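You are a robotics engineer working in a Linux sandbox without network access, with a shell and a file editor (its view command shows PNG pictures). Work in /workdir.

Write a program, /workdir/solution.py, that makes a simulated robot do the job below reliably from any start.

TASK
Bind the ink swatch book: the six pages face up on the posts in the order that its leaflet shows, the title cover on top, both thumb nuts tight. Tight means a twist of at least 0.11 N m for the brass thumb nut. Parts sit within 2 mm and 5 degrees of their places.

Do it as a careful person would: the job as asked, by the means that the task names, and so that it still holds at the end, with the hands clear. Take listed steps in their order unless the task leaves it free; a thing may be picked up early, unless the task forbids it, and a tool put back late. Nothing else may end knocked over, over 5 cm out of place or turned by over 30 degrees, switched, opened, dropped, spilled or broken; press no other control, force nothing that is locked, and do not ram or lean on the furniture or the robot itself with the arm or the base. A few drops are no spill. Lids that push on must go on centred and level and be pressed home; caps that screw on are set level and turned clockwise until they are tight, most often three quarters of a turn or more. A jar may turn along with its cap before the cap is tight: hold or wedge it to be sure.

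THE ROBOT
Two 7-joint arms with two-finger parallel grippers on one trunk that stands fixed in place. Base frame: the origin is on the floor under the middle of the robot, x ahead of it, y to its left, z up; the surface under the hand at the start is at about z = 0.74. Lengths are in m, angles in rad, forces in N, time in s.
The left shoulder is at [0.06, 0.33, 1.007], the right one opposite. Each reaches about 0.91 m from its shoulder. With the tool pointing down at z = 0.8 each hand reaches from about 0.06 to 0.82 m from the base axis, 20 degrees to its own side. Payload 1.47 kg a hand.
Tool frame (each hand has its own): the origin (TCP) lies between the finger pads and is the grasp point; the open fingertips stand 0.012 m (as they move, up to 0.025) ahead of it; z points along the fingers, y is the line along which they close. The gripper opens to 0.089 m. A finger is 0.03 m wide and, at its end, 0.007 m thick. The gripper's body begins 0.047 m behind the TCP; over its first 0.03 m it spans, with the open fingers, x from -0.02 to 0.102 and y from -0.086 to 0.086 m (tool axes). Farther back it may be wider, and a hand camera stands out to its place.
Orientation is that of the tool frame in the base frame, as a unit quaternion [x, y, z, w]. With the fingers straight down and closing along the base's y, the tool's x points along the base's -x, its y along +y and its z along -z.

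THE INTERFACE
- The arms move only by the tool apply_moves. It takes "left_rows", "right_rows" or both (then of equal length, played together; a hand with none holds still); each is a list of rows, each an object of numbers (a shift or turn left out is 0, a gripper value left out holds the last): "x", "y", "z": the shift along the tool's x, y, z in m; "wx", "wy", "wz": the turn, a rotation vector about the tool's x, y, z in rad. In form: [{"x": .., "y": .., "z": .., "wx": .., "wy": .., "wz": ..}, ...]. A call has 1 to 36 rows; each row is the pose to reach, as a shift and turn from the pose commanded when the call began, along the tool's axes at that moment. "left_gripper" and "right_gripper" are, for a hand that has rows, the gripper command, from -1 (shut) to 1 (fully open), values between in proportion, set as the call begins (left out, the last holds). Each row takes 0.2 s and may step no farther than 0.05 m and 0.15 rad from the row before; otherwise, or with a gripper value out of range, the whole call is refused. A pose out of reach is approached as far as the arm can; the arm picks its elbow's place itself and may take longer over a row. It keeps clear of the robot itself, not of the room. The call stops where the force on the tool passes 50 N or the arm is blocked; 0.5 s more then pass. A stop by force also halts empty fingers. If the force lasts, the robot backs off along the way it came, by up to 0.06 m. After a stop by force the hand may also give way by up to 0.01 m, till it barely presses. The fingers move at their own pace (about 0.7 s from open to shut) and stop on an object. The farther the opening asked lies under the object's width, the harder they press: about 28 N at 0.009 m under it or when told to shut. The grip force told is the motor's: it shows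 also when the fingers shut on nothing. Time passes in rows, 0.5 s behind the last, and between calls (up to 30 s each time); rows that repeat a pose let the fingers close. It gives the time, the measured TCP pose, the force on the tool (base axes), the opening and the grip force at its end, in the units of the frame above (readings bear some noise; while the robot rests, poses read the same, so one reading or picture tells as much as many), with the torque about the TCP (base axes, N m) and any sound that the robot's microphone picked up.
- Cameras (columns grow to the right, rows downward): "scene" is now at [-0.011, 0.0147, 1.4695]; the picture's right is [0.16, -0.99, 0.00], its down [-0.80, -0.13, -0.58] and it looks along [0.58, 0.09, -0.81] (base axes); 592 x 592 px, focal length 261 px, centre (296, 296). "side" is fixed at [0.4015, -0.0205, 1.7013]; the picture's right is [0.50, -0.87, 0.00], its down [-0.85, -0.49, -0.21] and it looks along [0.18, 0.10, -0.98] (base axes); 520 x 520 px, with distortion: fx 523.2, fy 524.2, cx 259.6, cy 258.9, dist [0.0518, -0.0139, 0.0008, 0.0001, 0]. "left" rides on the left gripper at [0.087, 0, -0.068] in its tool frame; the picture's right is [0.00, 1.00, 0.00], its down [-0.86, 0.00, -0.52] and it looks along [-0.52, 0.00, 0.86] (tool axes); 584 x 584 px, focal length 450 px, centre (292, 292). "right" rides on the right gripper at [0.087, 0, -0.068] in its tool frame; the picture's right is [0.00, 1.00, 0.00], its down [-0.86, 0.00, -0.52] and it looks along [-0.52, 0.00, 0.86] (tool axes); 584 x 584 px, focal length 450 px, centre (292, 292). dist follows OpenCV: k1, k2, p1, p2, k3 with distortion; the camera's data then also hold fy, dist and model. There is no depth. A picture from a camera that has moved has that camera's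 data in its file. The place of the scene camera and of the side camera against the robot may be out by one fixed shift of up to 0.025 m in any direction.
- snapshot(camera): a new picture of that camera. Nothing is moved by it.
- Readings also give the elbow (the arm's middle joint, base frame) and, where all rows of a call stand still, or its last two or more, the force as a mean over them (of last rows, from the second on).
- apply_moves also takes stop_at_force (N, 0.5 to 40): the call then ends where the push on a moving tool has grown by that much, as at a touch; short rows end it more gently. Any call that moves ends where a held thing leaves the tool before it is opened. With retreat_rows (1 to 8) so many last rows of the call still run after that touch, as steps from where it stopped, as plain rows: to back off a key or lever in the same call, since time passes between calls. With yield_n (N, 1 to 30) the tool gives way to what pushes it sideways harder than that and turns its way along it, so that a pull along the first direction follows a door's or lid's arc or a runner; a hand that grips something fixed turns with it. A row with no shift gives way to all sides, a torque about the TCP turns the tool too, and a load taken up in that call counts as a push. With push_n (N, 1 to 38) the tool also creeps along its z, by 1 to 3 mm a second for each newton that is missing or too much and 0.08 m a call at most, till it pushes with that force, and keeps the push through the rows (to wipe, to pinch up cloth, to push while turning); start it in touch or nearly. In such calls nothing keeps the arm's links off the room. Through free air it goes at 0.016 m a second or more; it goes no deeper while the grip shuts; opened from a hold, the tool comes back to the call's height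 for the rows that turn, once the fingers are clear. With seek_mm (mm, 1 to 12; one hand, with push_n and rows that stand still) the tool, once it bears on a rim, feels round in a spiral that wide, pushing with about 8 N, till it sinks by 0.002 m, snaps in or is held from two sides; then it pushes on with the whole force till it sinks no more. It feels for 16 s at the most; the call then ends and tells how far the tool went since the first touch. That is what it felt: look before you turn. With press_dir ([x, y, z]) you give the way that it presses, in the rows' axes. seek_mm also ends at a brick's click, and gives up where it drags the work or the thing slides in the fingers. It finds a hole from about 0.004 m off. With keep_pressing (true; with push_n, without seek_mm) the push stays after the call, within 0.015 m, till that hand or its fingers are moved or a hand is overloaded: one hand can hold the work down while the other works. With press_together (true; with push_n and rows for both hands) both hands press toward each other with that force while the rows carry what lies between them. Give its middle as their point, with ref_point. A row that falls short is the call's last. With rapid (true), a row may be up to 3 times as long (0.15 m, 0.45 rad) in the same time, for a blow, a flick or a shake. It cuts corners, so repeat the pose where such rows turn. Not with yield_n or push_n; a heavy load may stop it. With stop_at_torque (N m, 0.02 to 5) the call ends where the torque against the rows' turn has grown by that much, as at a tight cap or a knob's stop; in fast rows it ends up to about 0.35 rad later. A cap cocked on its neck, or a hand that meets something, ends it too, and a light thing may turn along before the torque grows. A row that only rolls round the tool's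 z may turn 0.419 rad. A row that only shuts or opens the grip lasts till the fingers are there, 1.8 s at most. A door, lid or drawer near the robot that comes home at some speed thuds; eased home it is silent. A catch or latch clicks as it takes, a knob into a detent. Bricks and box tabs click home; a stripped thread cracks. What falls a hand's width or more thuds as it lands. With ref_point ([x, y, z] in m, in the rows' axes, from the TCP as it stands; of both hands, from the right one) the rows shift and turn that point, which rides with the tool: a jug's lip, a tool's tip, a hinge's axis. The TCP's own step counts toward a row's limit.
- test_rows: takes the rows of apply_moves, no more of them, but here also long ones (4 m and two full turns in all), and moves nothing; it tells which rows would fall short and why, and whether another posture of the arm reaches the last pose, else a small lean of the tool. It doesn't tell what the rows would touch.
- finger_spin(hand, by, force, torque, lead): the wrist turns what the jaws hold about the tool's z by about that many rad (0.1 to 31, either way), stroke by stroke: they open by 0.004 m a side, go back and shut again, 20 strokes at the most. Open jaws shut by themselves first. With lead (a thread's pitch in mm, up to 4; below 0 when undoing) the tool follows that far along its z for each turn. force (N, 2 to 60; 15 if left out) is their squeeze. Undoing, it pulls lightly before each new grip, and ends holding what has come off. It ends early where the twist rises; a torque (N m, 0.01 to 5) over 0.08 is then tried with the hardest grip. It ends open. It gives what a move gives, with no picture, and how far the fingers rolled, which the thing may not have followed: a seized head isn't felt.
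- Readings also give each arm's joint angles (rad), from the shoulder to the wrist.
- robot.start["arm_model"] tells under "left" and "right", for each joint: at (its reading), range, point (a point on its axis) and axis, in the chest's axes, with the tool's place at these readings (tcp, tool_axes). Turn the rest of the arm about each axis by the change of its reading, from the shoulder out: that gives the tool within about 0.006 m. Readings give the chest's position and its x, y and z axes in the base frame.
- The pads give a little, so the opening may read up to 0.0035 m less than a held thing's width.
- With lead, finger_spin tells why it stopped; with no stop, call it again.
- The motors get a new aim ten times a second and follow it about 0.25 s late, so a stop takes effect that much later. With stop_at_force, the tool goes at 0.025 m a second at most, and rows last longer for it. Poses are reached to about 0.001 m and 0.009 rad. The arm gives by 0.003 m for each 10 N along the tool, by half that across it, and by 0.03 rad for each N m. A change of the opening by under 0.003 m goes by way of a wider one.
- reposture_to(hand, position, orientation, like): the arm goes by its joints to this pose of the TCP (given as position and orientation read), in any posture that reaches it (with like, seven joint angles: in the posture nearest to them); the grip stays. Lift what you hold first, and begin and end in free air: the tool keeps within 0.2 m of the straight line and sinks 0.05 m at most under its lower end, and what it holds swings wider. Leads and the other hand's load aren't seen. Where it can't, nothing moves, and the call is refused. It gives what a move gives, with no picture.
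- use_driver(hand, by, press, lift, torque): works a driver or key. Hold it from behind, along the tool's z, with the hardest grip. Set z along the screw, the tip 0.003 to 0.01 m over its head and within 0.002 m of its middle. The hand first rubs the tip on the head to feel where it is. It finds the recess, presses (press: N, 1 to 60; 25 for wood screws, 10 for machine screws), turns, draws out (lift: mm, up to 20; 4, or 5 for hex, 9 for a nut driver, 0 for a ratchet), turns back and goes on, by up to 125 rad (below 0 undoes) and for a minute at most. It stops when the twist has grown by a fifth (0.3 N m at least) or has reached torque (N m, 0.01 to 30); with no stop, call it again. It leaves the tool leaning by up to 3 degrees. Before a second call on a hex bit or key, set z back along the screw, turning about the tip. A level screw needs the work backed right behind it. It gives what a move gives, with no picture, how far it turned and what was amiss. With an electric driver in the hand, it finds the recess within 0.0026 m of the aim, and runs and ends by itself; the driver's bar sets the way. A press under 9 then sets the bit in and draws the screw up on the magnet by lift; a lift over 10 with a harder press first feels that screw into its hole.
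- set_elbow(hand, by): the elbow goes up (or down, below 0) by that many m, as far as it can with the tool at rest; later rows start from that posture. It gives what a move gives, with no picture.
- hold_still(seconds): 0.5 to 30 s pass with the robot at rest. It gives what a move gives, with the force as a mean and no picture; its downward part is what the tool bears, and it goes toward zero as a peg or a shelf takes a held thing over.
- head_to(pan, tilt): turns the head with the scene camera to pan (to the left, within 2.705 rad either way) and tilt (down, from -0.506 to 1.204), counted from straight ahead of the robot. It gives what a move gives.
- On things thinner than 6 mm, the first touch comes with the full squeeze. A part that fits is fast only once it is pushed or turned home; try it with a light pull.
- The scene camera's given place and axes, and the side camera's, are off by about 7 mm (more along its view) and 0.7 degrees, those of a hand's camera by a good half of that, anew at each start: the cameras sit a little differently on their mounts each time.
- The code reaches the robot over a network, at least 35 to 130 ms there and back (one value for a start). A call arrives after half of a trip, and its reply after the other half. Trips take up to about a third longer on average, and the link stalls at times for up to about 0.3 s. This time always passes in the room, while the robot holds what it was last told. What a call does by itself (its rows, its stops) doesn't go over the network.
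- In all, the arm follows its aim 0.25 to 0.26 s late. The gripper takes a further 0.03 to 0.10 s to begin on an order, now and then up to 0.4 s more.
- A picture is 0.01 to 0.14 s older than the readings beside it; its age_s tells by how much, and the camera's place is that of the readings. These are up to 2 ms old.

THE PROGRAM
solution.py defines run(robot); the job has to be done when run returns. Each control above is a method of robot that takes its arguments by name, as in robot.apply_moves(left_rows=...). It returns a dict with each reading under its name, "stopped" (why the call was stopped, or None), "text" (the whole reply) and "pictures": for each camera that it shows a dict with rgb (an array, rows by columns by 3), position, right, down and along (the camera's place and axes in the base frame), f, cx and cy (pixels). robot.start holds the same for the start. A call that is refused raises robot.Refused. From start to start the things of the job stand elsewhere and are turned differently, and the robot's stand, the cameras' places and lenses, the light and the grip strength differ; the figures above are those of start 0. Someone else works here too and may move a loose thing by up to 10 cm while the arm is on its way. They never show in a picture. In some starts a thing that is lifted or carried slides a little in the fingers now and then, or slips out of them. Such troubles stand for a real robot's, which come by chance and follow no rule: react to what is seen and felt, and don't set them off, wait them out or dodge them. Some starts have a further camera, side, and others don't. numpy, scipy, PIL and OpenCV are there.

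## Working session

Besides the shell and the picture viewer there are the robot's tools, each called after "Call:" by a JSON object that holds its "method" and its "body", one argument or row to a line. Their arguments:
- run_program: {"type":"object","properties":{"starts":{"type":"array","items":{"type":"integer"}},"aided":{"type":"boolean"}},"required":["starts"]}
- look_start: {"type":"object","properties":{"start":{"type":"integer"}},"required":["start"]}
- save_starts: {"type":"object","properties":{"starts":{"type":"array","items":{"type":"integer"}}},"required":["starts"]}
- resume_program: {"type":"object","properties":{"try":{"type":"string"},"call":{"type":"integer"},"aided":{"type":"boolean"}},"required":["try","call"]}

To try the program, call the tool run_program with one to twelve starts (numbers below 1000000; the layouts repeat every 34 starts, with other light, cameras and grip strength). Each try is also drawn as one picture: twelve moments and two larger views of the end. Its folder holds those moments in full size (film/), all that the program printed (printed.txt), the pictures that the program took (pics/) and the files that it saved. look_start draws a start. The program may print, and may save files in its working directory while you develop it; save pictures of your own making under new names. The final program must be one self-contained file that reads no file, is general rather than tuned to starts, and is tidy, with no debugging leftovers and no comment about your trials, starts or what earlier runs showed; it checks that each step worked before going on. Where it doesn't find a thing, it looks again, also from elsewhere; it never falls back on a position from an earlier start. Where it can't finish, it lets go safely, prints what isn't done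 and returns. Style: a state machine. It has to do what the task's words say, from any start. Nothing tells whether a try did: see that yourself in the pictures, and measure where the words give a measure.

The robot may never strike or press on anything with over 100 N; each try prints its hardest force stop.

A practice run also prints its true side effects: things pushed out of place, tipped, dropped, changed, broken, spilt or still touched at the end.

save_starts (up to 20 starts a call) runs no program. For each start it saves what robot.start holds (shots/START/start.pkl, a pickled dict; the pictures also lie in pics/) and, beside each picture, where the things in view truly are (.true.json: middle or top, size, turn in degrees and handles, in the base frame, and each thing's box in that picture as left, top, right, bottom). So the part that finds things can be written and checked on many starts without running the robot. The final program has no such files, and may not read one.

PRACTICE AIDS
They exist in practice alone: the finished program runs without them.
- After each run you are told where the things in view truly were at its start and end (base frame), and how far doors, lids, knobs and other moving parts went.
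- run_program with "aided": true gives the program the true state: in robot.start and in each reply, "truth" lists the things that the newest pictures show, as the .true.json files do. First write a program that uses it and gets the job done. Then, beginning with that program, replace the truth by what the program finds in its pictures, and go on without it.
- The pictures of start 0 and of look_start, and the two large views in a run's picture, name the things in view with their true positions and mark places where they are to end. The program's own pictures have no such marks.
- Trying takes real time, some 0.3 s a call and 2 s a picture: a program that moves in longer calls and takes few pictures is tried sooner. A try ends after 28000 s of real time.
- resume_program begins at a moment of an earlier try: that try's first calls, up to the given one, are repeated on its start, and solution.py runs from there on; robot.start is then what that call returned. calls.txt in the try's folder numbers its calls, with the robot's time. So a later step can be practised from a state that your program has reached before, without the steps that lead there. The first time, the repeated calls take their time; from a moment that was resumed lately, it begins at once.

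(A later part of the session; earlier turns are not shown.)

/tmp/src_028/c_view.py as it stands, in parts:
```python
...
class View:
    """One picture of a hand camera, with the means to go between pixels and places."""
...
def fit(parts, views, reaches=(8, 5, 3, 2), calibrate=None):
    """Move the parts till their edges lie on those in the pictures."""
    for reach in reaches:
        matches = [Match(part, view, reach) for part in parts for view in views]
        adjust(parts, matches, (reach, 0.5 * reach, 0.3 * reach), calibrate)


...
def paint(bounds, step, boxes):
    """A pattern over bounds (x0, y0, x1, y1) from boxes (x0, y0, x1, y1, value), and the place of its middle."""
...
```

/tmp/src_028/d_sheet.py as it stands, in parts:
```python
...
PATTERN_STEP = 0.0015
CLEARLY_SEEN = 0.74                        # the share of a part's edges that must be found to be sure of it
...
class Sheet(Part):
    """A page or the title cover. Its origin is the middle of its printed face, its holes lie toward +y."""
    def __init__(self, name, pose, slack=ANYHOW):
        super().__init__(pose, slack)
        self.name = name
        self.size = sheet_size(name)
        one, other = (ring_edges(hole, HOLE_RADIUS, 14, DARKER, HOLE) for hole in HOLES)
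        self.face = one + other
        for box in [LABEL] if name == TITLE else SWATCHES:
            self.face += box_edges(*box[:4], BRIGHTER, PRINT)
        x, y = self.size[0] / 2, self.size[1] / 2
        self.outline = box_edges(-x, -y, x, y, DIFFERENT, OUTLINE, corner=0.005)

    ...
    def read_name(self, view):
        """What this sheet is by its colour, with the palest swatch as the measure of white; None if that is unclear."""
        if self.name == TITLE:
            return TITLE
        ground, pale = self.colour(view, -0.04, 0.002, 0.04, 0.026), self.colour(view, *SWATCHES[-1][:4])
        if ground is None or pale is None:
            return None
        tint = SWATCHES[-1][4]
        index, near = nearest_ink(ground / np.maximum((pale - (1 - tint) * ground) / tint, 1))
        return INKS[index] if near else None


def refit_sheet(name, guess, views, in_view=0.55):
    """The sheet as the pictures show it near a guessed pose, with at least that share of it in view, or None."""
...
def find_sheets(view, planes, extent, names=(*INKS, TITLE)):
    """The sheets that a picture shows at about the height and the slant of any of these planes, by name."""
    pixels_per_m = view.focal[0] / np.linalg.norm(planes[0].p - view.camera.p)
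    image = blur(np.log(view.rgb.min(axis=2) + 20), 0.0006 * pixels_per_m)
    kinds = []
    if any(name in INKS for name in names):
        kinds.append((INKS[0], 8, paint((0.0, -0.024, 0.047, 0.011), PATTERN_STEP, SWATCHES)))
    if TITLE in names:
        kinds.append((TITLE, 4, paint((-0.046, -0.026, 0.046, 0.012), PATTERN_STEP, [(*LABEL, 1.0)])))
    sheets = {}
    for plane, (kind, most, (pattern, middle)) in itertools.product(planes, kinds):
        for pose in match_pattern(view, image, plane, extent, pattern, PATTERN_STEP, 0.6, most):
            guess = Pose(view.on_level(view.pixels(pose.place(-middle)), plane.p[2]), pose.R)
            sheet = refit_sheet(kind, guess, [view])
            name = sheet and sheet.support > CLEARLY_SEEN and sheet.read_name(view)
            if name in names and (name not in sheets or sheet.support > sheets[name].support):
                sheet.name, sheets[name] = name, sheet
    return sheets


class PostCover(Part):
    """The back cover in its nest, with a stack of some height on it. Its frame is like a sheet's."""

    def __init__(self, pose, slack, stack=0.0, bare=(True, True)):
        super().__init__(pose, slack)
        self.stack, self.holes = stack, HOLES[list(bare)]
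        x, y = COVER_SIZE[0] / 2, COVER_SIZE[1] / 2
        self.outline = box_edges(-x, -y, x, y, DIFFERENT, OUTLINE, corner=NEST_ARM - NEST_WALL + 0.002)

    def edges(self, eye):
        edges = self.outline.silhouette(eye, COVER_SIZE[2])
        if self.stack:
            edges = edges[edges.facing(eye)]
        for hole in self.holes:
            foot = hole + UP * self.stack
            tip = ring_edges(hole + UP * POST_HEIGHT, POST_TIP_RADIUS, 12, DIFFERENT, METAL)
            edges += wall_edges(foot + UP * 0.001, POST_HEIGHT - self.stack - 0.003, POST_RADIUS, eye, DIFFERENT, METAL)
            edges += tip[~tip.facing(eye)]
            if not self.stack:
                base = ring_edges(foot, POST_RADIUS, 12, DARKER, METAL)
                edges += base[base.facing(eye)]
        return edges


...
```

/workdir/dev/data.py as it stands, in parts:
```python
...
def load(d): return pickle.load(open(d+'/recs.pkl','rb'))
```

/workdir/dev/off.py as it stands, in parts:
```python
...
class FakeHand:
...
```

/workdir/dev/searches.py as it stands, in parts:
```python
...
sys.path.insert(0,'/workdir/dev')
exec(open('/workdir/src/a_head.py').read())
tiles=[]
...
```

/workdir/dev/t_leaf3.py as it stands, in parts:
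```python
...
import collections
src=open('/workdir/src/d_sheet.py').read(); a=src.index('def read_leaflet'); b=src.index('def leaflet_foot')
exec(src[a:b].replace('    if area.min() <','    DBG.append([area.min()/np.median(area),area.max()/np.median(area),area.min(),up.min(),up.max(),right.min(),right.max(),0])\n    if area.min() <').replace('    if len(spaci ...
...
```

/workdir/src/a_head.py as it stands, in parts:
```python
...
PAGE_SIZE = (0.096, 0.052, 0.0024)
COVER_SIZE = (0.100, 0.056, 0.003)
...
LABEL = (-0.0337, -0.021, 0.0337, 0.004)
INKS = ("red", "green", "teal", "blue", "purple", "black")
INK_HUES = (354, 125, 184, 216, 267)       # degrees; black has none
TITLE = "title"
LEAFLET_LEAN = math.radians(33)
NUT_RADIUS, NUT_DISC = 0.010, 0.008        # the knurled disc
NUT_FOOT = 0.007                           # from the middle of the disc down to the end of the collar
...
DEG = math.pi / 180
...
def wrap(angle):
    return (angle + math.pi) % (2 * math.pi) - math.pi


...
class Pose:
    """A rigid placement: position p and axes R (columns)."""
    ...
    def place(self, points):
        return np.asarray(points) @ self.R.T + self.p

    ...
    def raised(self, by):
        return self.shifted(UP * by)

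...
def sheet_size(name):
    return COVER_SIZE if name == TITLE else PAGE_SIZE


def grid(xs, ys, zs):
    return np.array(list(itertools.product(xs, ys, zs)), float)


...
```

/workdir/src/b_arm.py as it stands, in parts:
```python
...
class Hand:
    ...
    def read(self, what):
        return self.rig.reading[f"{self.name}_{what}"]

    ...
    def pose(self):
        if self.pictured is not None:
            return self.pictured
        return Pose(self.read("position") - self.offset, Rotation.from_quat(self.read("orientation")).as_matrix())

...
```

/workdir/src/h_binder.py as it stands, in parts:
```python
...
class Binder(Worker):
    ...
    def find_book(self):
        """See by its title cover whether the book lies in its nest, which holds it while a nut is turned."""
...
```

```bash
cd /workdir; for s in 449 450 452 454 457 460 465 471; do echo "== $s"; grep -E "^  X[UWFS]|^(SPIN|TIGHTEN|NEST|RECOVER|FIND_NUT|PICK_NUT|GIVE)" runs/033_start$s/log.txt | sed -n '/XS\|XW/,$p' | sed -E 's/ real[0-9]+//; s/\| T\[([^|]*)\| .*/| T[\1/' | cut -c1-130 | awk '/RECOVER/{n++; if(n>2) next} {print}' | tr '\n' ';' | sed 's/;  X/\n  X/g' | cut -c1-330; echo; done
```

```text
== 449
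  XW 0.30 | T[699.  21. 778.] yaw-90.0 tilt1 
  XS forced True -> SET_NUT | T[699.  21. 778.] yaw-90.0 tilt1 
  XS forced False -> CHOOSE | T[700.  21. 767.] yaw-90.0 tilt0 
  XF CHOOSE off [-0.2  0.7  0.4] tilt 0.3 yaw 0.5 | T[700.  21. 767.] yaw-90.0 tilt0;SPIN_NUT 0 t300 c205;SPIN_NUT 0 t378 c210;FIND_NUT 1 t455 c215;PICK_NUT 1 t475 c224
  XS forced False -> CHOOSE | T[701.  20. 767.] yaw-90.0 tilt0 
  XU set shift [ 0.9 -2.8  0. ] yaw 3 flagged False | T[699.  16. 770.] yaw-87.0 tilt0 ;SPIN_NUT 1 t524 c257;SPIN_NUT 1 t589 c285;SPIN_NUT 1 t654 c313;SPIN_NUT 1 t721 c341;SPIN_NUT 1 t733 c349
  XF NEST_BOOK off [ 2.2 -4.4  5. ] tilt 6.5 yaw 0.4 | T[702.  16. 771.] yaw-90.0 tilt6;NEST_BOOK 1 t746 c357
  XF NEST_BOOK off [ 2.4 -4.4  4.9] tilt 6.7 yaw 0.5 | T[702.  15. 771.] yaw-90.0 tilt6;NEST_BOOK 1 t770 c370
  XF NEST_BOOK off [ 2.3 -4.6  4.8] tilt 6.3 yaw 0.5 | T[702.  16. 771.] yaw-90.0 tilt6;NEST_BOOK 1 t795 c383
  XF NEST_BOOK off [-0.2 -4.9  2.4] tilt 1.4 yaw 0.2 | T[700.  15. 768.] yaw-90.0 tilt2;NEST_BOOK 1 t819 c396
  XF NEST_BOOK off [-0.4 -0.9  2.1] tilt 1.7 yaw -0.2 | T[700.  19. 768.] yaw-90.0 tilt2;NEST_BOOK 1 t844 c410
  XF CHOOSE off [-0.5  0.3  0.4] tilt 0.4 yaw 0.2 | T[700.  21. 767.] yaw-90.0 tilt0;FIND_NUT 1 t868 c423;SPIN_NUT 1 t884 c430;SPIN_NUT 1 t902 c438;TIGHTEN 0 t914 c446
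  XU spun shift [0.5 5.  0. ] yaw -0 flagged True | T[701.  27. 769.] yaw-90.0 tilt2 
  XF NEST_BOOK off [0.2 6.5 2.6] tilt 2.4 yaw 0.1 | T[701.  27. 769.] yaw-90.0 tilt2;NEST_BOOK 0 t937 c462
  XF NEST_BOOK off [-0.1  6.   2.7] tilt 2.2 yaw -0.3 | T[701.  27. 769.] yaw-90.0 tilt2;NEST_BOOK 0 t961 c475
  XF NEST_BOOK off [ 0.1 -1.1  2.2] tilt 2.4 yaw 0.1 | T[701.  20. 769.] yaw-90.0 tilt2;NEST_BOOK 0 t986 c488
  XF NEST_BOOK off [ 0.2 -1.   2.5] tilt 2.3 yaw -0.1 | T[701.  20. 769.] yaw-90.0 tilt2;NEST_BOOK 0 t1010 c501
  XF CHOOSE off [-0.2 -0.5  0.7] tilt 0.3 yaw -0.0 | T[700.  20. 767.] yaw-90.0 tilt0;TIGHTEN 0 t1033 c514;TIGHTEN 1 t1060 c526;

== 450
  XW 1.90 | T[600. -79. 779.] yaw-90.0 tilt0 
  XS forced True -> CHOOSE | T[600. -79. 779.] yaw-90.0 tilt0 
  XF NEST_BOOK off [-0.5 -0.1  2. ] tilt 3.2 yaw -0.2 | T[600. -79. 768.] yaw-90.0 tilt3;NEST_BOOK 0 t322 c224
  XF NEST_BOOK off [-0.9 -0.4  2.1] tilt 3.8 yaw 0.2 | T[600. -80. 768.] yaw-90.0 tilt3;NEST_BOOK 0 t346 c237
  XF CHOOSE off [-0.8 -1.   0.6] tilt 0.0 yaw -0.0 | T[599. -80. 767.] yaw-90.0 tilt0;SPIN_NUT 0 t370 c250;SPIN_NUT 0 t437 c255;SPIN_NUT 0 t507 c261;FIND_NUT 1 t530 c267;PICK_NUT 1 t573 c290
  XS forced False -> CHOOSE | T[600. -80. 767.] yaw-90.0 tilt0 
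  XU set shift [-7.6  2.5  0. ] yaw -5 flagged False | T[597. -78. 770.] yaw-95.0 tilt4 ;SPIN_NUT 1 t620 c322;SPIN_NUT 1 t686 c327;RECOVER 1 t704 c337 !! the book is not to be seen;RECOVER 1 t718 c345 !! the book is not to be seen;

== 452
  XW 1.30 | T[599.  71. 781.] yaw-90.0 tilt4 
  XS forced True -> CHOOSE | T[599.  71. 781.] yaw-90.0 tilt4 
  XF NEST_BOOK off [0.5 0.5 2.5] tilt 2.4 yaw -1.0 | T[601.  70. 768.] yaw-91.0 tilt2;NEST_BOOK 0 t295 c187
  XF NEST_BOOK off [-0.6  0.7  2.4] tilt 3.7 yaw -0.2 | T[600.  70. 768.] yaw-91.0 tilt3;NEST_BOOK 0 t319 c200
  XF CHOOSE off [-0.8  0.4  0.5] tilt 1.9 yaw -0.2 | T[599.  71. 767.] yaw-90.0 tilt0;SPIN_NUT 0 t342 c213;SPIN_NUT 0 t419 c218;FIND_NUT 1 t493 c224;PICK_NUT 1 t508 c231;FIND_NUT 1 t539 c247;PICK_NUT 1 t554 c255
  XS forced False -> CHOOSE | T[601.  71. 768.] yaw-90.0 tilt0 
  XU set shift [ 1.3 -4.8  0. ] yaw -7 flagged False | T[605.  68. 770.] yaw-97.0 tilt0 ;SPIN_NUT 1 t586 c282
  XF NEST_BOOK off [ 4.8 -2.1  3.4] tilt 0.7 yaw -7.5 | T[605.  68. 770.] yaw-97.0 tilt0;NEST_BOOK 1 t598 c290
  XF NEST_BOOK off [-0.5 -0.4  2.1] tilt 1.7 yaw -0.3 | T[600.  69. 768.] yaw-89.0 tilt2;NEST_BOOK 1 t622 c303
  XF CHOOSE off [-0.1  0.8  0.2] tilt 1.0 yaw -0.5 | T[600.  71. 767.] yaw-90.0 tilt0;FIND_NUT 1 t646 c316;SPIN_NUT 1 t662 c323;SPIN_NUT 1 t732 c328;SPIN_NUT 1 t801 c334;TIGHTEN 0 t826 c340
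  XU spun shift [-7.8  1.5  0. ] yaw 3 flagged False | T[595.  70. 770.] yaw-88.0 tilt4 ;TIGHTEN 0 t838 c350
  XF NEST_BOOK off [-4.9  0.4  3.6] tilt 3.4 yaw 1.6 | T[595.  70. 770.] yaw-88.0 tilt4;NEST_BOOK 0 t850 c358
  XF CHOOSE off [-0.4  0.3  0.8] tilt 0.4 yaw -0.1 | T[600.  70. 767.] yaw-89.0 tilt0;FIND_NUT 0 t874 c371;SPIN_NUT 0 t890 c378;TIGHTEN 0 t915 c383;TIGHTEN 1 t937 c395;

== 454
  XW 0.60 | T[549. -30. 778.] yaw-90.0 tilt1 
  XS forced True -> SET_NUT | T[549. -30. 778.] yaw-90.0 tilt1 
  XS forced False -> CHOOSE | T[550. -29. 769.] yaw-90.0 tilt1 
  XF NEST_BOOK off [-0.8  1.3  2.2] tilt 1.8 yaw -0.2 | T[550. -29. 768.] yaw-90.0 tilt2;NEST_BOOK 0 t366 c232
  XF CHOOSE off [-1.1 -1.2  0.7] tilt 0.6 yaw 0.4 | T[550. -30. 767.] yaw-90.0 tilt0;SPIN_NUT 0 t390 c245;SPIN_NUT 0 t467 c250;FIND_NUT 1 t542 c256;PICK_NUT 1 t575 c273
  XS forced False -> CHOOSE | T[550. -30. 767.] yaw-90.0 tilt1 
  XU set shift [-6.2 -5.1  0. ] yaw -2 flagged False | T[546. -35. 770.] yaw-92.0 tilt4 ;SPIN_NUT 1 t621 c303
  XF NEST_BOOK off [-4.7 -5.1  3.6] tilt 3.5 yaw -1.2 | T[546. -35. 770.] yaw-92.0 tilt4;NEST_BOOK 1 t633 c311
  XF CHOOSE off [-0.4 -0.8  0.9] tilt 0.7 yaw 0.1 | T[550. -30. 767.] yaw-90.0 tilt0;FIND_NUT 1 t658 c324;SPIN_NUT 1 t675 c331;SPIN_NUT 1 t745 c336;SPIN_NUT 1 t816 c342;TIGHTEN 0 t840 c348
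  XU spun shift [-6.2  5.   0. ] yaw 4 flagged True | T[547. -25. 769.] yaw-85.0 tilt2 
  XF NEST_BOOK off [-3.9  4.4  2.5] tilt 1.6 yaw 5.2 | T[547. -25. 769.] yaw-85.0 tilt2;NEST_BOOK 0 t864 c364;RECOVER 0 t864 c364 !! the book can't be grasped where it lies
  XF NEST_BOOK off [-3.8  3.9  2.3] tilt 2.0 yaw 5.2 | T[547. -25. 769.] yaw-85.0 tilt2;NEST_BOOK 0 t879 c372
  XF NEST_BOOK off [ 0.3 -1.6  2.4] tilt 2.5 yaw -0.2 | T[551. -31. 768.] yaw-91.0 tilt2;NEST_BOOK 0 t904 c385
  XF CHOOSE off [-0.8 -1.   0.2] tilt 0.5 yaw -0.1 | T[550. -30. 767.] yaw-90.0 tilt0;TIGHTEN 0 t928 c398;TIGHTEN 1 t957 c410;

== 457
  XW 0.70 | T[549. -30. 777.] yaw-90.0 tilt3 
  XS forced True -> CHOOSE | T[549. -30. 777.] yaw-90.0 tilt3 
  XF NEST_BOOK off [ 1.2 -1.8  3.8] tilt 0.3 yaw 0.9 | T[552. -32. 770.] yaw-89.0 tilt0;NEST_BOOK 0 t356 c260
  XF NEST_BOOK off [ 0.7 -0.3  3.8] tilt 0.6 yaw 0.4 | T[551. -31. 770.] yaw-90.0 tilt0;NEST_BOOK 0 t380 c273
  XF NEST_BOOK off [-0.9 -0.3  1.9] tilt 1.8 yaw -0.2 | T[549. -31. 768.] yaw-90.0 tilt2;NEST_BOOK 0 t403 c286
  XF CHOOSE off [-1.   1.4  0.7] tilt 0.1 yaw 0.2 | T[550. -29. 767.] yaw-90.0 tilt0;SPIN_NUT 0 t427 c299;SPIN_NUT 0 t503 c304;FIND_NUT 1 t580 c310;PICK_NUT 1 t603 c320
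  XS forced False -> CHOOSE | T[550. -30. 767.] yaw-90.0 tilt0 
  XU set shift [ -0.4 -12.    0. ] yaw 3 flagged True | T[550. -42. 770.] yaw-87.0 tilt4 
  XF NEST_BOOK off [ -0.7 -12.4   4.3] tilt 3.6 yaw 3.0 | T[550. -42. 770.] yaw-87.0 tilt4;NEST_BOOK 1 t661 c360;RECOVER 1 t661 c360 !! the book can't be grasped where it lies
  XF NEST_BOOK off [-1.6  4.4  3.9] tilt 4.0 yaw 3.1 | T[550. -42. 770.] yaw-87.0 tilt4;NEST_BOOK 1 t676 c368;RECOVER 1 t700 c381 !! the book is not to be seen
  XF NEST_BOOK off [0.2 0.3 1.9] tilt 2.8 yaw -0.6 | T[551. -47. 769.] yaw-91.0 tilt2;NEST_BOOK 1 t715 c389
  XF NEST_BOOK off [0.2 1.6 2.3] tilt 2.3 yaw -0.2 | T[551. -45. 769.] yaw-90.0 tilt2;NEST_BOOK 1 t739 c402
  XF NEST_BOOK off [-0.4 -5.   2.4] tilt 2.5 yaw -0.3 | T[550. -45. 769.] yaw-90.0 tilt2;NEST_BOOK 1 t794 c431
  XF NEST_BOOK off [ -0.2 -14.6   2.4] tilt 1.6 yaw -0.7 | T[550. -44. 769.] yaw-91.0 tilt2;NEST_BOOK 1 t818 c444
  XF NEST_BOOK off [ -0.2 -14.4   2.6] tilt 2.3 yaw -0.4 | T[550. -44. 769.] yaw-91.0 tilt2;NEST_BOOK 1 t863 c468
  XF NEST_BOOK off [-0.3 -4.6  2. ] tilt 2.3 yaw -0.5 | T[550. -44. 769.] yaw-91.0 tilt2;NEST_BOOK 1 t892 c484
  XF NEST_BOOK off [ -1.  -14.4   2.4] tilt 1.5 yaw -0.4 | T[550. -44. 768.] yaw-90.0 tilt2;NEST_BOOK 1 t917 c497
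  XF NEST_BOOK off [-0.9  2.8  1.6] tilt 2.7 yaw -0.1 | T[550. -44. 768.] yaw-90.0 tilt2;NEST_BOOK 1 t932 c505
  XF NEST_BOOK off [-0.9  1.4  1.4] tilt 3.3 yaw -0.1 | T[550. -46. 769.] yaw-90.0 tilt2;NEST_BOOK 1 t955 c518
  XF NEST_BOOK off [-0.2  1.2  1.4] tilt 3.8 yaw 0.2 | T[550. -46. 769.] yaw-90.0 tilt2;NEST_BOOK 1 t1009 c547;

== 460
  XW 2.20 | T[600.  70. 778.] yaw-90.0 tilt0 
  XS forced True -> CHOOSE | T[600.  70. 778.] yaw-90.0 tilt0 
  XF CHOOSE off [-0.1 -0.8  0.2] tilt 1.4 yaw 0.1 | T[600.  70. 767.] yaw-90.0 tilt0;SPIN_NUT 0 t331 c232;SPIN_NUT 0 t398 c237;FIND_NUT 1 t482 c243;PICK_NUT 1 t496 c250;FIND_NUT 1 t541 c270;PICK_NUT 1 t552 c277;FIND_NUT 1 t577 c292;PICK_NUT 1 t591 c301
  XS forced False -> CHOOSE | T[599.  70. 767.] yaw-90.0 tilt0 
  XU set shift [-3.2  3.8  0. ] yaw -4 flagged False | T[599.  75. 770.] yaw-94.0 tilt0 ;SPIN_NUT 1 t622 c326
  XF NEST_BOOK off [-1.4  4.7  3.7] tilt 1.0 yaw -5.3 | T[599.  75. 770.] yaw-94.0 tilt0;NEST_BOOK 1 t634 c334
  XF NEST_BOOK off [-0.1 -0.1  3.4] tilt 3.2 yaw -0.2 | T[599.  70. 770.] yaw-89.0 tilt4;NEST_BOOK 1 t659 c347
  XF CHOOSE off [ 0.2 -1.   0.6] tilt 0.3 yaw -0.2 | T[600.  70. 767.] yaw-89.0 tilt0;FIND_NUT 1 t682 c360;SPIN_NUT 1 t698 c367;SPIN_NUT 1 t766 c372;TIGHTEN 0 t851 c378
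  XU spun shift [3.8 7.  0. ] yaw -4 flagged True | T[601.  78. 770.] yaw-95.0 tilt0 
  XF NEST_BOOK off [0.9 7.9 4.4] tilt 0.9 yaw -5.7 | T[601.  78. 770.] yaw-95.0 tilt0;NEST_BOOK 0 t874 c394
  XF NEST_BOOK off [ 0.9 -0.1  3.7] tilt 3.8 yaw -1.4 | T[600.  71. 770.] yaw-90.0 tilt4;NEST_BOOK 0 t899 c407
  XF CHOOSE off [ 0.3 -0.9  0.5] tilt 1.2 yaw -0.5 | T[600.  70. 767.] yaw-90.0 tilt0;TIGHTEN 0 t923 c420;TIGHTEN 1 t952 c432;

== 465
  XW 0.30 | T[649.  70. 779.] yaw-90.0 tilt0 
  XS forced True -> SET_NUT | T[649.  70. 779.] yaw-90.0 tilt0 
  XS forced False -> CHOOSE | T[650.  71. 767.] yaw-90.0 tilt0 
  XF CHOOSE off [0.6 0.2 0.2] tilt 0.6 yaw -0.3 | T[650.  71. 767.] yaw-90.0 tilt0;SPIN_NUT 0 t349 c269;SPIN_NUT 0 t419 c274;SPIN_NUT 0 t488 c280;FIND_NUT 1 t511 c286;PICK_NUT 1 t526 c293;FIND_NUT 1 t568 c314;PICK_NUT 1 t580 c321;FIND_NUT 1 t602 c334;PICK_NUT 1 t619 c342
  XS forced False -> CHOOSE | T[651.  70. 767.] yaw-90.0 tilt0 
  XU set shift [-3.9 -3.1  0. ] yaw 4 flagged False | T[646.  66. 770.] yaw-86.0 tilt4 ;SPIN_NUT 1 t652 c367;SPIN_NUT 1 t685 c372;RECOVER 1 t698 c380 !! the book is not to be seen;RECOVER 1 t712 c388 !! the book is not to be seen;

== 471
  XW 0.60 | T[701.  71. 779.] yaw-90.0 tilt0 
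  XS forced True -> SET_NUT | T[701.  71. 779.] yaw-90.0 tilt0 
  XS forced False -> CHOOSE | T[701.  71. 770.] yaw-89.0 tilt1 
  XF NEST_BOOK off [1.3 0.7 2.6] tilt 3.6 yaw 1.2 | T[701.  71. 769.] yaw-89.0 tilt3;NEST_BOOK 0 t342 c214
  XF NEST_BOOK off [-0.3 -0.3  1.9] tilt 3.4 yaw 0.4 | T[701.  71. 769.] yaw-89.0 tilt3;NEST_BOOK 0 t373 c229
  XF CHOOSE off [-0.9 -0.2 -0.3] tilt 0.1 yaw 0.0 | T[700.  71. 767.] yaw-90.0 tilt0;SPIN_NUT 0 t397 c242;SPIN_NUT 0 t465 c247;SPIN_NUT 0 t535 c253;FIND_NUT 1 t560 c259;PICK_NUT 1 t576 c266
  XS forced False -> CHOOSE | T[701.  70. 767.] yaw-90.0 tilt1 
  XU set shift [ 2.6 -1.5  0. ] yaw 4 flagged False | T[700.  67. 770.] yaw-86.0 tilt0 ;SPIN_NUT 1 t636 c301;SPIN_NUT 1 t701 c306;SPIN_NUT 1 t771 c312;TIGHTEN 0 t805 c317;RECOVER 0 t818 c325 !! the book is not to be seen;RECOVER 0 t833 c333 !! the book is not to be seen;
```

```bash
cd /workdir; python3 - <<'EOF'
import glob,re,cv2,numpy as np
T=[]
for d in sorted(glob.glob('runs/033_start*')):
    L=open(d+'/log.txt').read().split('\n')
    i=next(i for i,l in enumerate(L) if l.startswith('  XW'))
    k=int(re.search(r'LOOK v(\d+)',L[i-1]).group(1))
    T.append(cv2.resize(cv2.imread(f'{d}/v{k:03d}.png'),(440,440)))
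cv2.imwrite('dev/m3.png',np.vstack([np.hstack(T[:4]),np.hstack(T[4:])]))
EOF
```

```text
(no output)
```

View /workdir/dev/m3.png

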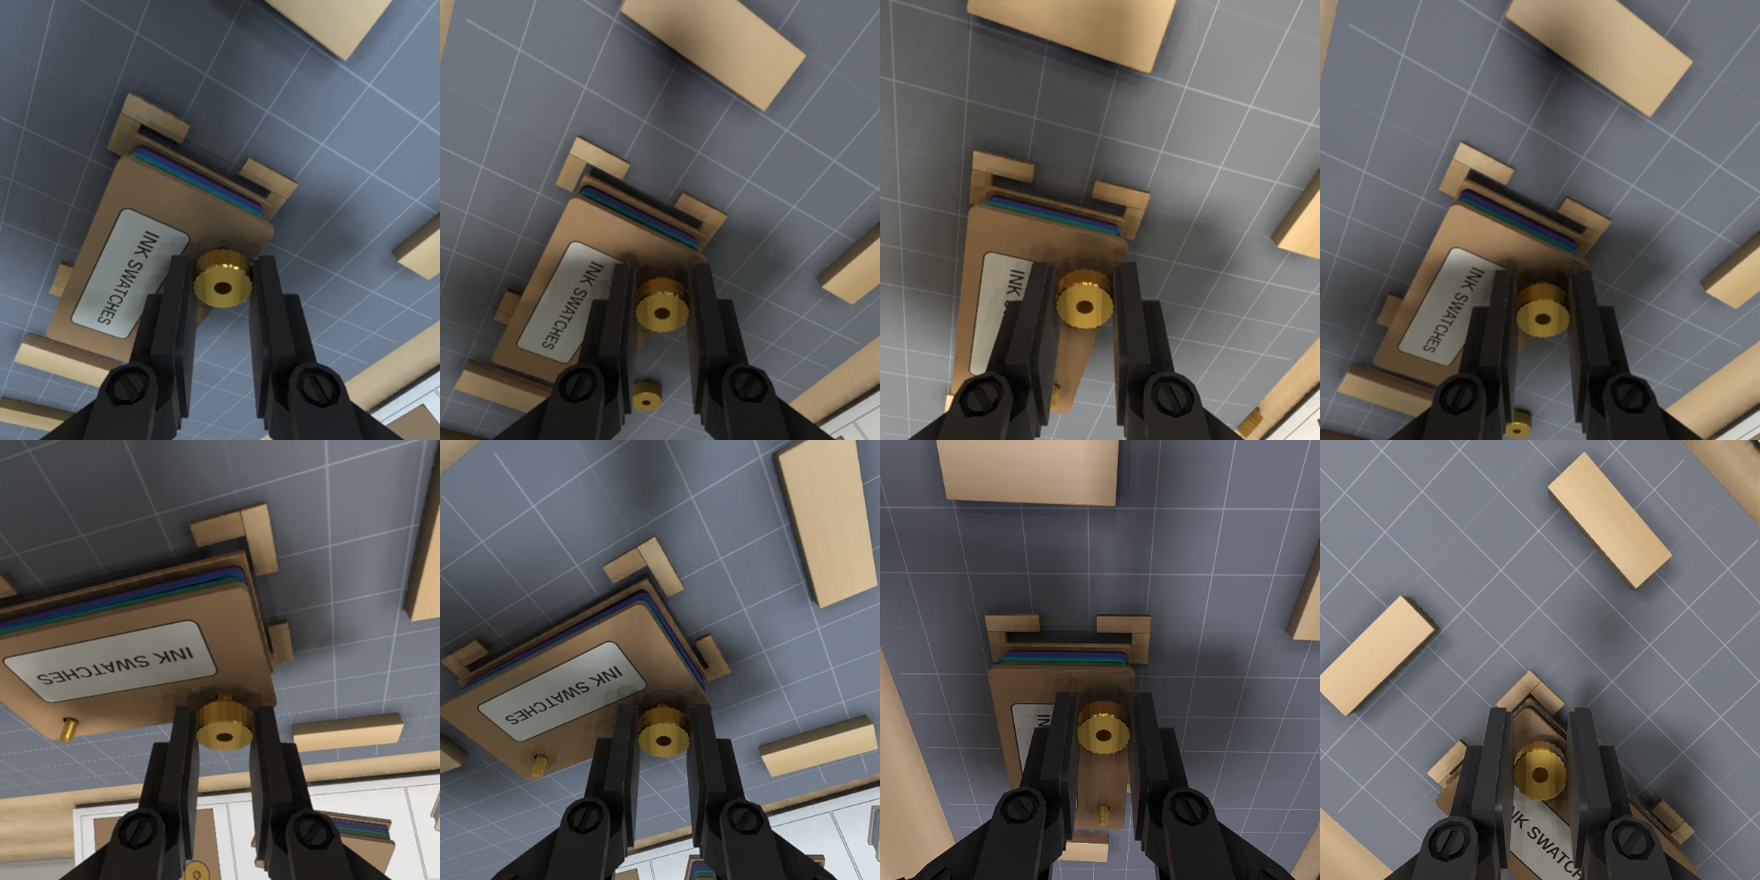

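```bash
cd /workdir; python3 - <<'EOF'
def sub(p,*pairs):
    s=open(p).read()
    for a,b in pairs:
        assert s.count(a)==1,(p,a); s=s.replace(a,b)
    open(p,'w').write(s)
sub('src/a_head.py',('TITLE = "title"\n','TITLE = "title"\nBOOK = "book"                              # the title cover as it looks with nuts over its holes\n'),
 ('return COVER_SIZE if name == TITLE else PAGE_SIZE','return PAGE_SIZE if name in INKS else COVER_SIZE'))
sub('src/d_sheet.py',
("""        self.face = one + other
        for box in [LABEL] if name == TITLE else SWATCHES:
""","""        self.face = one[:0] if name == BOOK else one + other
        for box in SWATCHES if name in INKS else [LABEL]:
"""),
("""        if self.name == TITLE:
            return TITLE
""","""        if self.name not in INKS:
            return self.name
"""),
("""    kinds = []
    if any(name in INKS for name in names):
        kinds.append((INKS[0], 8, paint((0.0, -0.024, 0.047, 0.011), PATTERN_STEP, SWATCHES)))
    if TITLE in names:
        kinds.append((TITLE, 4, paint((-0.046, -0.026, 0.046, 0.012), PATTERN_STEP, [(*LABEL, 1.0)])))
""","""    kinds = [(name, 4, paint((-0.046, -0.026, 0.046, 0.012), PATTERN_STEP, [(*LABEL, 1.0)]))
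             for name in names if name not in INKS]
    if any(name in INKS for name in names):
        kinds.append((INKS[0], 8, paint((0.0, -0.024, 0.047, 0.011), PATTERN_STEP, SWATCHES)))
"""),
("""class PostCover(Part):""",'''def find_book(views, near):
    """The book as several pictures show it within about 0.1 m of a pose, or None."""
    found = (find_sheets(view, [near], 0.3, [BOOK]).get(BOOK) for view in views)
    fits = (refit_sheet(BOOK, guess.pose, views) for guess in [Sheet(BOOK, near), *filter(None, found)])
    return max((book for book in fits if book and book.support > CLEARLY_SEEN),
               key=lambda book: book.support, default=None)


def book_support(view, pose):
    """How well a picture bears out that the book has about this pose."""
    book = Sheet(BOOK, pose, (0.001, 0.001, 0.001, 0.03, 0.03, 0.02))
    fit([book], [view], (8, 5, 3, 2))
    return book.support


class PostCover(Part):'''))
EOF
cat > dev/t_book3.py <<'EOF'
import sys,re
sys.path.insert(0,'/workdir/dev')
from off import *
from multiprocessing import Pool
def view_of(d,k,H):
    m=pickle.load(open(f'{d}/v{k:03d}.pkl','rb')); h=H.setdefault(m['hand'],FakeHand(m['hand']))
    h.mount_error=Pose(m['mp'],m['mR']); h.frame_error=m['fe']; h.opening=m['opening']
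    return View({**m['meta'],'rgb':cv2.imread(f'{d}/v{k:03d}.png')[...,::-1]},h),m['truth']
def one(d):
    out=[]
    L=open(d+'/log.txt').read().split('\n')
    ss=sorted(glob.glob(d+'/s*.pkl'),key=lambda f:int(f.split('/s')[-1][:-4]))
    first=next(s for s in (pickle.load(open(f,'rb')) for f in ss) if s['state'] in('PICK_SHEET','FIND_SHEET'))
    seat=Pose(*first['cover']).raised(6*0.0024+0.003)
    looks=lambda i,n:[int(re.search(r'LOOK v(\d+)',x).group(1)) for x in L[i:i+30] if 'LOOK' in x][:n]
    if sys.argv[1]=='hang':
        for i,l in enumerate(L):
            if l.startswith('  XW') or (l.startswith('SET_NUT') and not L[i-1].startswith('  XS forced True')):
                ks=looks(i-1,1) if l.startswith('  XW') else looks(i,1)
                v,tr=view_of(d,ks[0],{})
                out.append(('HANG' if 'XW' in l else 'rest')+' '+' '.join(f'{book_support(v,seat.raised(z)):.2f}' for z in (0,0.011,0.015)))
        return d[-5:]+' '+' | '.join(out)
    n=0
    for i,l in enumerate(L):
        if l.startswith(('FIND_BOOK','INSPECT')) and n<9:
            n+=1; H={}; vs=[view_of(d,k,H) for k in looks(i,3)]; views=[v for v,_ in vs]
            t=time.time(); b=find_book(views,seat); t=time.time()-t
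            tr=[t_ for t_ in vs[-1][1] if 'title' in t_['name']][0]
            c=grid([-.05,.05],[-.028,.028],[0]); e=b and (b.pose.p-tr['centre'])*1e3
            out.append('NONE' if not b else f"s{b.support:.2f} e{e[0]:.0f},{e[1]:.0f} y{wrap(b.pose.yaw-tr['yaw']*DEG)/DEG:.0f} top{(b.pose.place(c)[:,2].max()-seat.p[2])*1e3:.1f}{'*' if tr['centre'][2]>.7715 else ''}")
    return d[-5:]+f' {t:.1f}s '+' | '.join(out)
cv2.setNumThreads(1)
with Pool(4) as p:
    for r in p.imap(one,sorted(sum((glob.glob(f'/workdir/runs/{b}_start*') for b in sys.argv[2:]),[]))): print(r)
EOF
nproc; OMP_NUM_THREADS=1 python3 dev/t_book3.py hang 033 032 027; OMP_NUM_THREADS=1 python3 dev/t_book3.py find 033 032
```

```text
2
rt381 rest 0.90 0.47 0.31 | rest 0.70 0.20 0.12
rt382 rest 0.74 0.35 0.38 | rest 0.88 0.50 0.44
rt394 rest 0.79 0.37 0.35 | rest 0.84 0.59 0.39
rt403 rest 0.69 0.44 0.33 | rest 0.90 0.22 0.26
rt405 rest 0.88 0.56 0.34 | rest 0.71 0.36 0.33
rt409 rest 0.86 0.50 0.32 | rest 0.86 0.52 0.39
t1282 rest 0.76 0.29 0.33 | rest 0.77 0.39 0.45 | rest 0.81 0.34 0.38 | rest 0.77 0.30 0.36 | rest 0.76 0.29 0.37 | rest 0.84 0.29 0.42 | rest 0.76 0.29 0.35 | rest 0.76 0.30 0.40 | rest 0.79 0.30 0.32 | rest 0.80 0.44 0.36
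rt410 rest 0.85 0.58 0.37 | rest 0.89 0.53 0.57 | rest 0.83 0.68 0.49 | rest 0.85 0.72 0.52 | rest 0.90 0.62 0.53 | rest 0.88 0.56 0.49 | rest 0.87 0.60 0.46 | rest 0.87 0.61 0.33 | rest 0.75 0.35 0.44
rt413 rest 0.89 0.29 0.32 | rest 0.84 0.54 0.46 | rest 0.85 0.58 0.50 | rest 0.90 0.58 0.48 | rest 0.86 0.53 0.40 | rest 0.86 0.56 0.46 | rest 0.84 0.53 0.51 | rest 0.87 0.56 0.55
rt416 rest 0.85 0.63 0.35 | rest 0.85 0.64 0.39 | rest 0.85 0.52 0.35
rt419 rest 0.80 0.29 0.28 | rest 0.79 0.36 0.35 | rest 0.77 0.35 0.30 | rest 0.84 0.37 0.32 | rest 0.79 0.36 0.32 | rest 0.78 0.39 0.27 | rest 0.83 0.34 0.34 | rest 0.86 0.52 0.49
rt424 rest 0.80 0.47 0.36 | rest 0.89 0.64 0.46 | rest 0.80 0.58 0.44 | rest 0.87 0.55 0.26 | rest 0.88 0.60 0.52 | rest 0.85 0.59 0.42 | rest 0.85 0.66 0.39
rt431 rest 0.86 0.16 0.10 | rest 0.78 0.39 0.51 | rest 0.76 0.42 0.45 | rest 0.82 0.36 0.43 | rest 0.81 0.37 0.48 | rest 0.88 0.44 0.52
rt437 rest 0.83 0.46 0.40 | rest 0.63 0.23 0.15 | rest 0.71 0.20 0.13 | rest 0.64 0.21 0.14 | rest 0.63 0.21 0.15 | rest 0.65 0.23 0.11 | rest 0.65 0.23 0.14
rt442 rest 0.88 0.34 0.33 | rest 0.87 0.61 0.40 | rest 0.85 0.55 0.38
rt446 rest 0.87 0.56 0.45 | rest 0.88 0.37 0.38 | rest 0.84 0.53 0.39 | rest 0.87 0.53 0.39 | rest 0.86 0.54 0.45 | rest 0.85 0.53 0.34 | rest 0.27 0.32 0.28 | rest 0.16 0.17 0.12 | rest 0.11 0.46 0.39 | rest 0.34 0.28 0.23 | rest 0.20 0.33 0.24
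rt449 rest 0.85 0.40 0.28 | HANG 0.47 0.87 0.83 | rest 0.65 0.14 0.13
rt450 rest 0.87 0.56 0.38 | HANG 0.52 0.90 0.82 | rest 0.86 0.53 0.48
rt452 rest 0.84 0.53 0.41 | HANG 0.27 0.85 0.86 | rest 0.85 0.57 0.39
rt454 rest 0.79 0.56 0.38 | HANG 0.53 0.88 0.80 | rest 0.84 0.56 0.36
rt457 rest 0.95 0.41 0.45 | HANG 0.42 0.49 0.32 | rest 0.83 0.52 0.34
rt460 rest 0.87 0.14 0.31 | HANG 0.45 0.82 0.49 | rest 0.83 0.58 0.51
rt465 rest 0.88 0.48 0.45 | HANG 0.38 0.85 0.94 | rest 0.72 0.29 0.16
rt471 rest 0.80 0.36 0.47 | HANG 0.46 0.80 0.82 | rest 0.67 0.19 0.08
t1282 2.1s s0.88 e-0,0 y-0 top0.8
rt410 2.4s s0.93 e-1,-0 y-0 top1.0
rt413 2.8s s0.90 e-0,1 y-0 top2.3
rt416 2.6s s0.92 e-1,-0 y-1 top1.1
rt419 5.6s s0.82 e-0,-1 y-1 top0.3
rt424 6.4s s0.87 e-0,1 y-0 top0.6
rt431 2.6s s0.90 e-1,-1 y-0 top0.9
rt437 3.1s s0.93 e0,-0 y0 top0.8
rt442 2.8s s0.89 e-0,-0 y-0 top0.6
rt446 4.0s s0.89 e0,0 y0 top0.8
rt449 4.3s s0.90 e-1,-0 y-1 top0.6 | s0.91 e-0,-0 y0 top9.5* | s0.89 e0,-0 y0 top9.7* | s0.86 e-0,-1 y0 top9.0* | s0.85 e-1,0 y0 top3.8* | s0.90 e-1,0 y-0 top3.6* | s0.86 e-1,-1 y0 top0.7 | s0.91 e-0,-1 y-0 top4.8* | s0.88 e-1,-1 y-0 top4.8*
rt450 6.2s s0.88 e-0,-0 y-0 top3.8* | s0.95 e0,-1 y0 top4.0* | s0.85 e1,-0 y0 top0.9 | s0.84 e0,0 y1 top1.0 | s0.93 e-0,-0 y1 top0.8 | s0.81 e0,-0 y1 top0.5 | s0.85 e-0,0 y1 top0.6 | s0.92 e-0,0 y1 top2.1 | s0.82 e0,0 y1 top0.8
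rt452 7.5s s0.92 e1,-0 y0 top4.7* | s0.93 e1,-0 y-0 top4.6* | s0.85 e1,-0 y-0 top2.1 | s0.93 e0,0 y-0 top4.1* | s0.91 e-0,-0 y-0 top3.8* | s0.83 e0,0 y-0 top1.0 | s0.92 e1,-0 y-0 top6.8* | s0.94 e0,-0 y0 top1.0 | s0.88 e1,0 y0 top0.7
rt454 7.1s s0.92 e0,1 y-0 top4.0* | s0.94 e-0,1 y0 top1.1 | s0.92 e-1,1 y-0 top6.6* | s0.92 e-1,1 y0 top1.3 | s0.83 e-1,1 y0 top4.2* | s0.94 e-1,1 y0 top4.2* | s0.94 e-1,0 y-0 top4.9* | s0.90 e-1,1 y-0 top0.8 | s0.86 e-0,1 y0 top0.6
rt457 2.8s s0.84 e-0,0 y-0 top4.5* | s0.94 e0,-1 y0 top4.3* | s0.87 e-0,-0 y-0 top3.6* | s0.88 e-0,0 y0 top0.8 | s0.91 e-0,-1 y-0 top7.4* | s0.91 e-0,-1 y-0 top7.7* | s0.84 e-1,-1 y0 top4.2* | s0.90 e-0,-1 y0 top4.3* | s0.92 e-0,-0 y-0 top4.7*
rt460 1.8s s0.87 e-0,-0 y0 top1.1 | s0.87 e-1,0 y-0 top4.3* | s0.86 e-0,0 y-0 top6.0* | s0.86 e-0,-1 y-0 top1.0 | s0.85 e-0,0 y0 top4.9* | s0.86 e1,0 y-0 top7.1* | s0.89 e0,-0 y-1 top1.3 | s0.89 e-0,-0 y-1 top0.9
rt465 2.4s s0.95 e0,-0 y-0 top0.7 | s0.78 e1,-1 y-0 top0.6 | s0.91 e1,-1 y-0 top0.7 | s0.85 e1,-1 y-0 top0.7 | s0.81 e1,-1 y-0 top0.3 | s0.91 e1,-1 y-0 top0.8 | s0.86 e1,-0 y-0 top0.8 | s0.82 e1,-1 y-0 top0.3 | s0.88 e1,-1 y-0 top1.0
rt471 3.5s s0.88 e0,1 y0 top4.9* | s0.89 e-1,1 y-0 top4.1* | s0.91 e-0,1 y0 top-0.3 | s0.93 e-1,1 y0 top6.1* | s0.92 e-1,1 y0 top6.1* | s0.82 e-1,1 y0 top5.6* | s0.93 e-1,1 y0 top5.8* | s0.93 e-1,1 y0 top7.1* | s0.84 e-1,1 y0 top5.7*
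```

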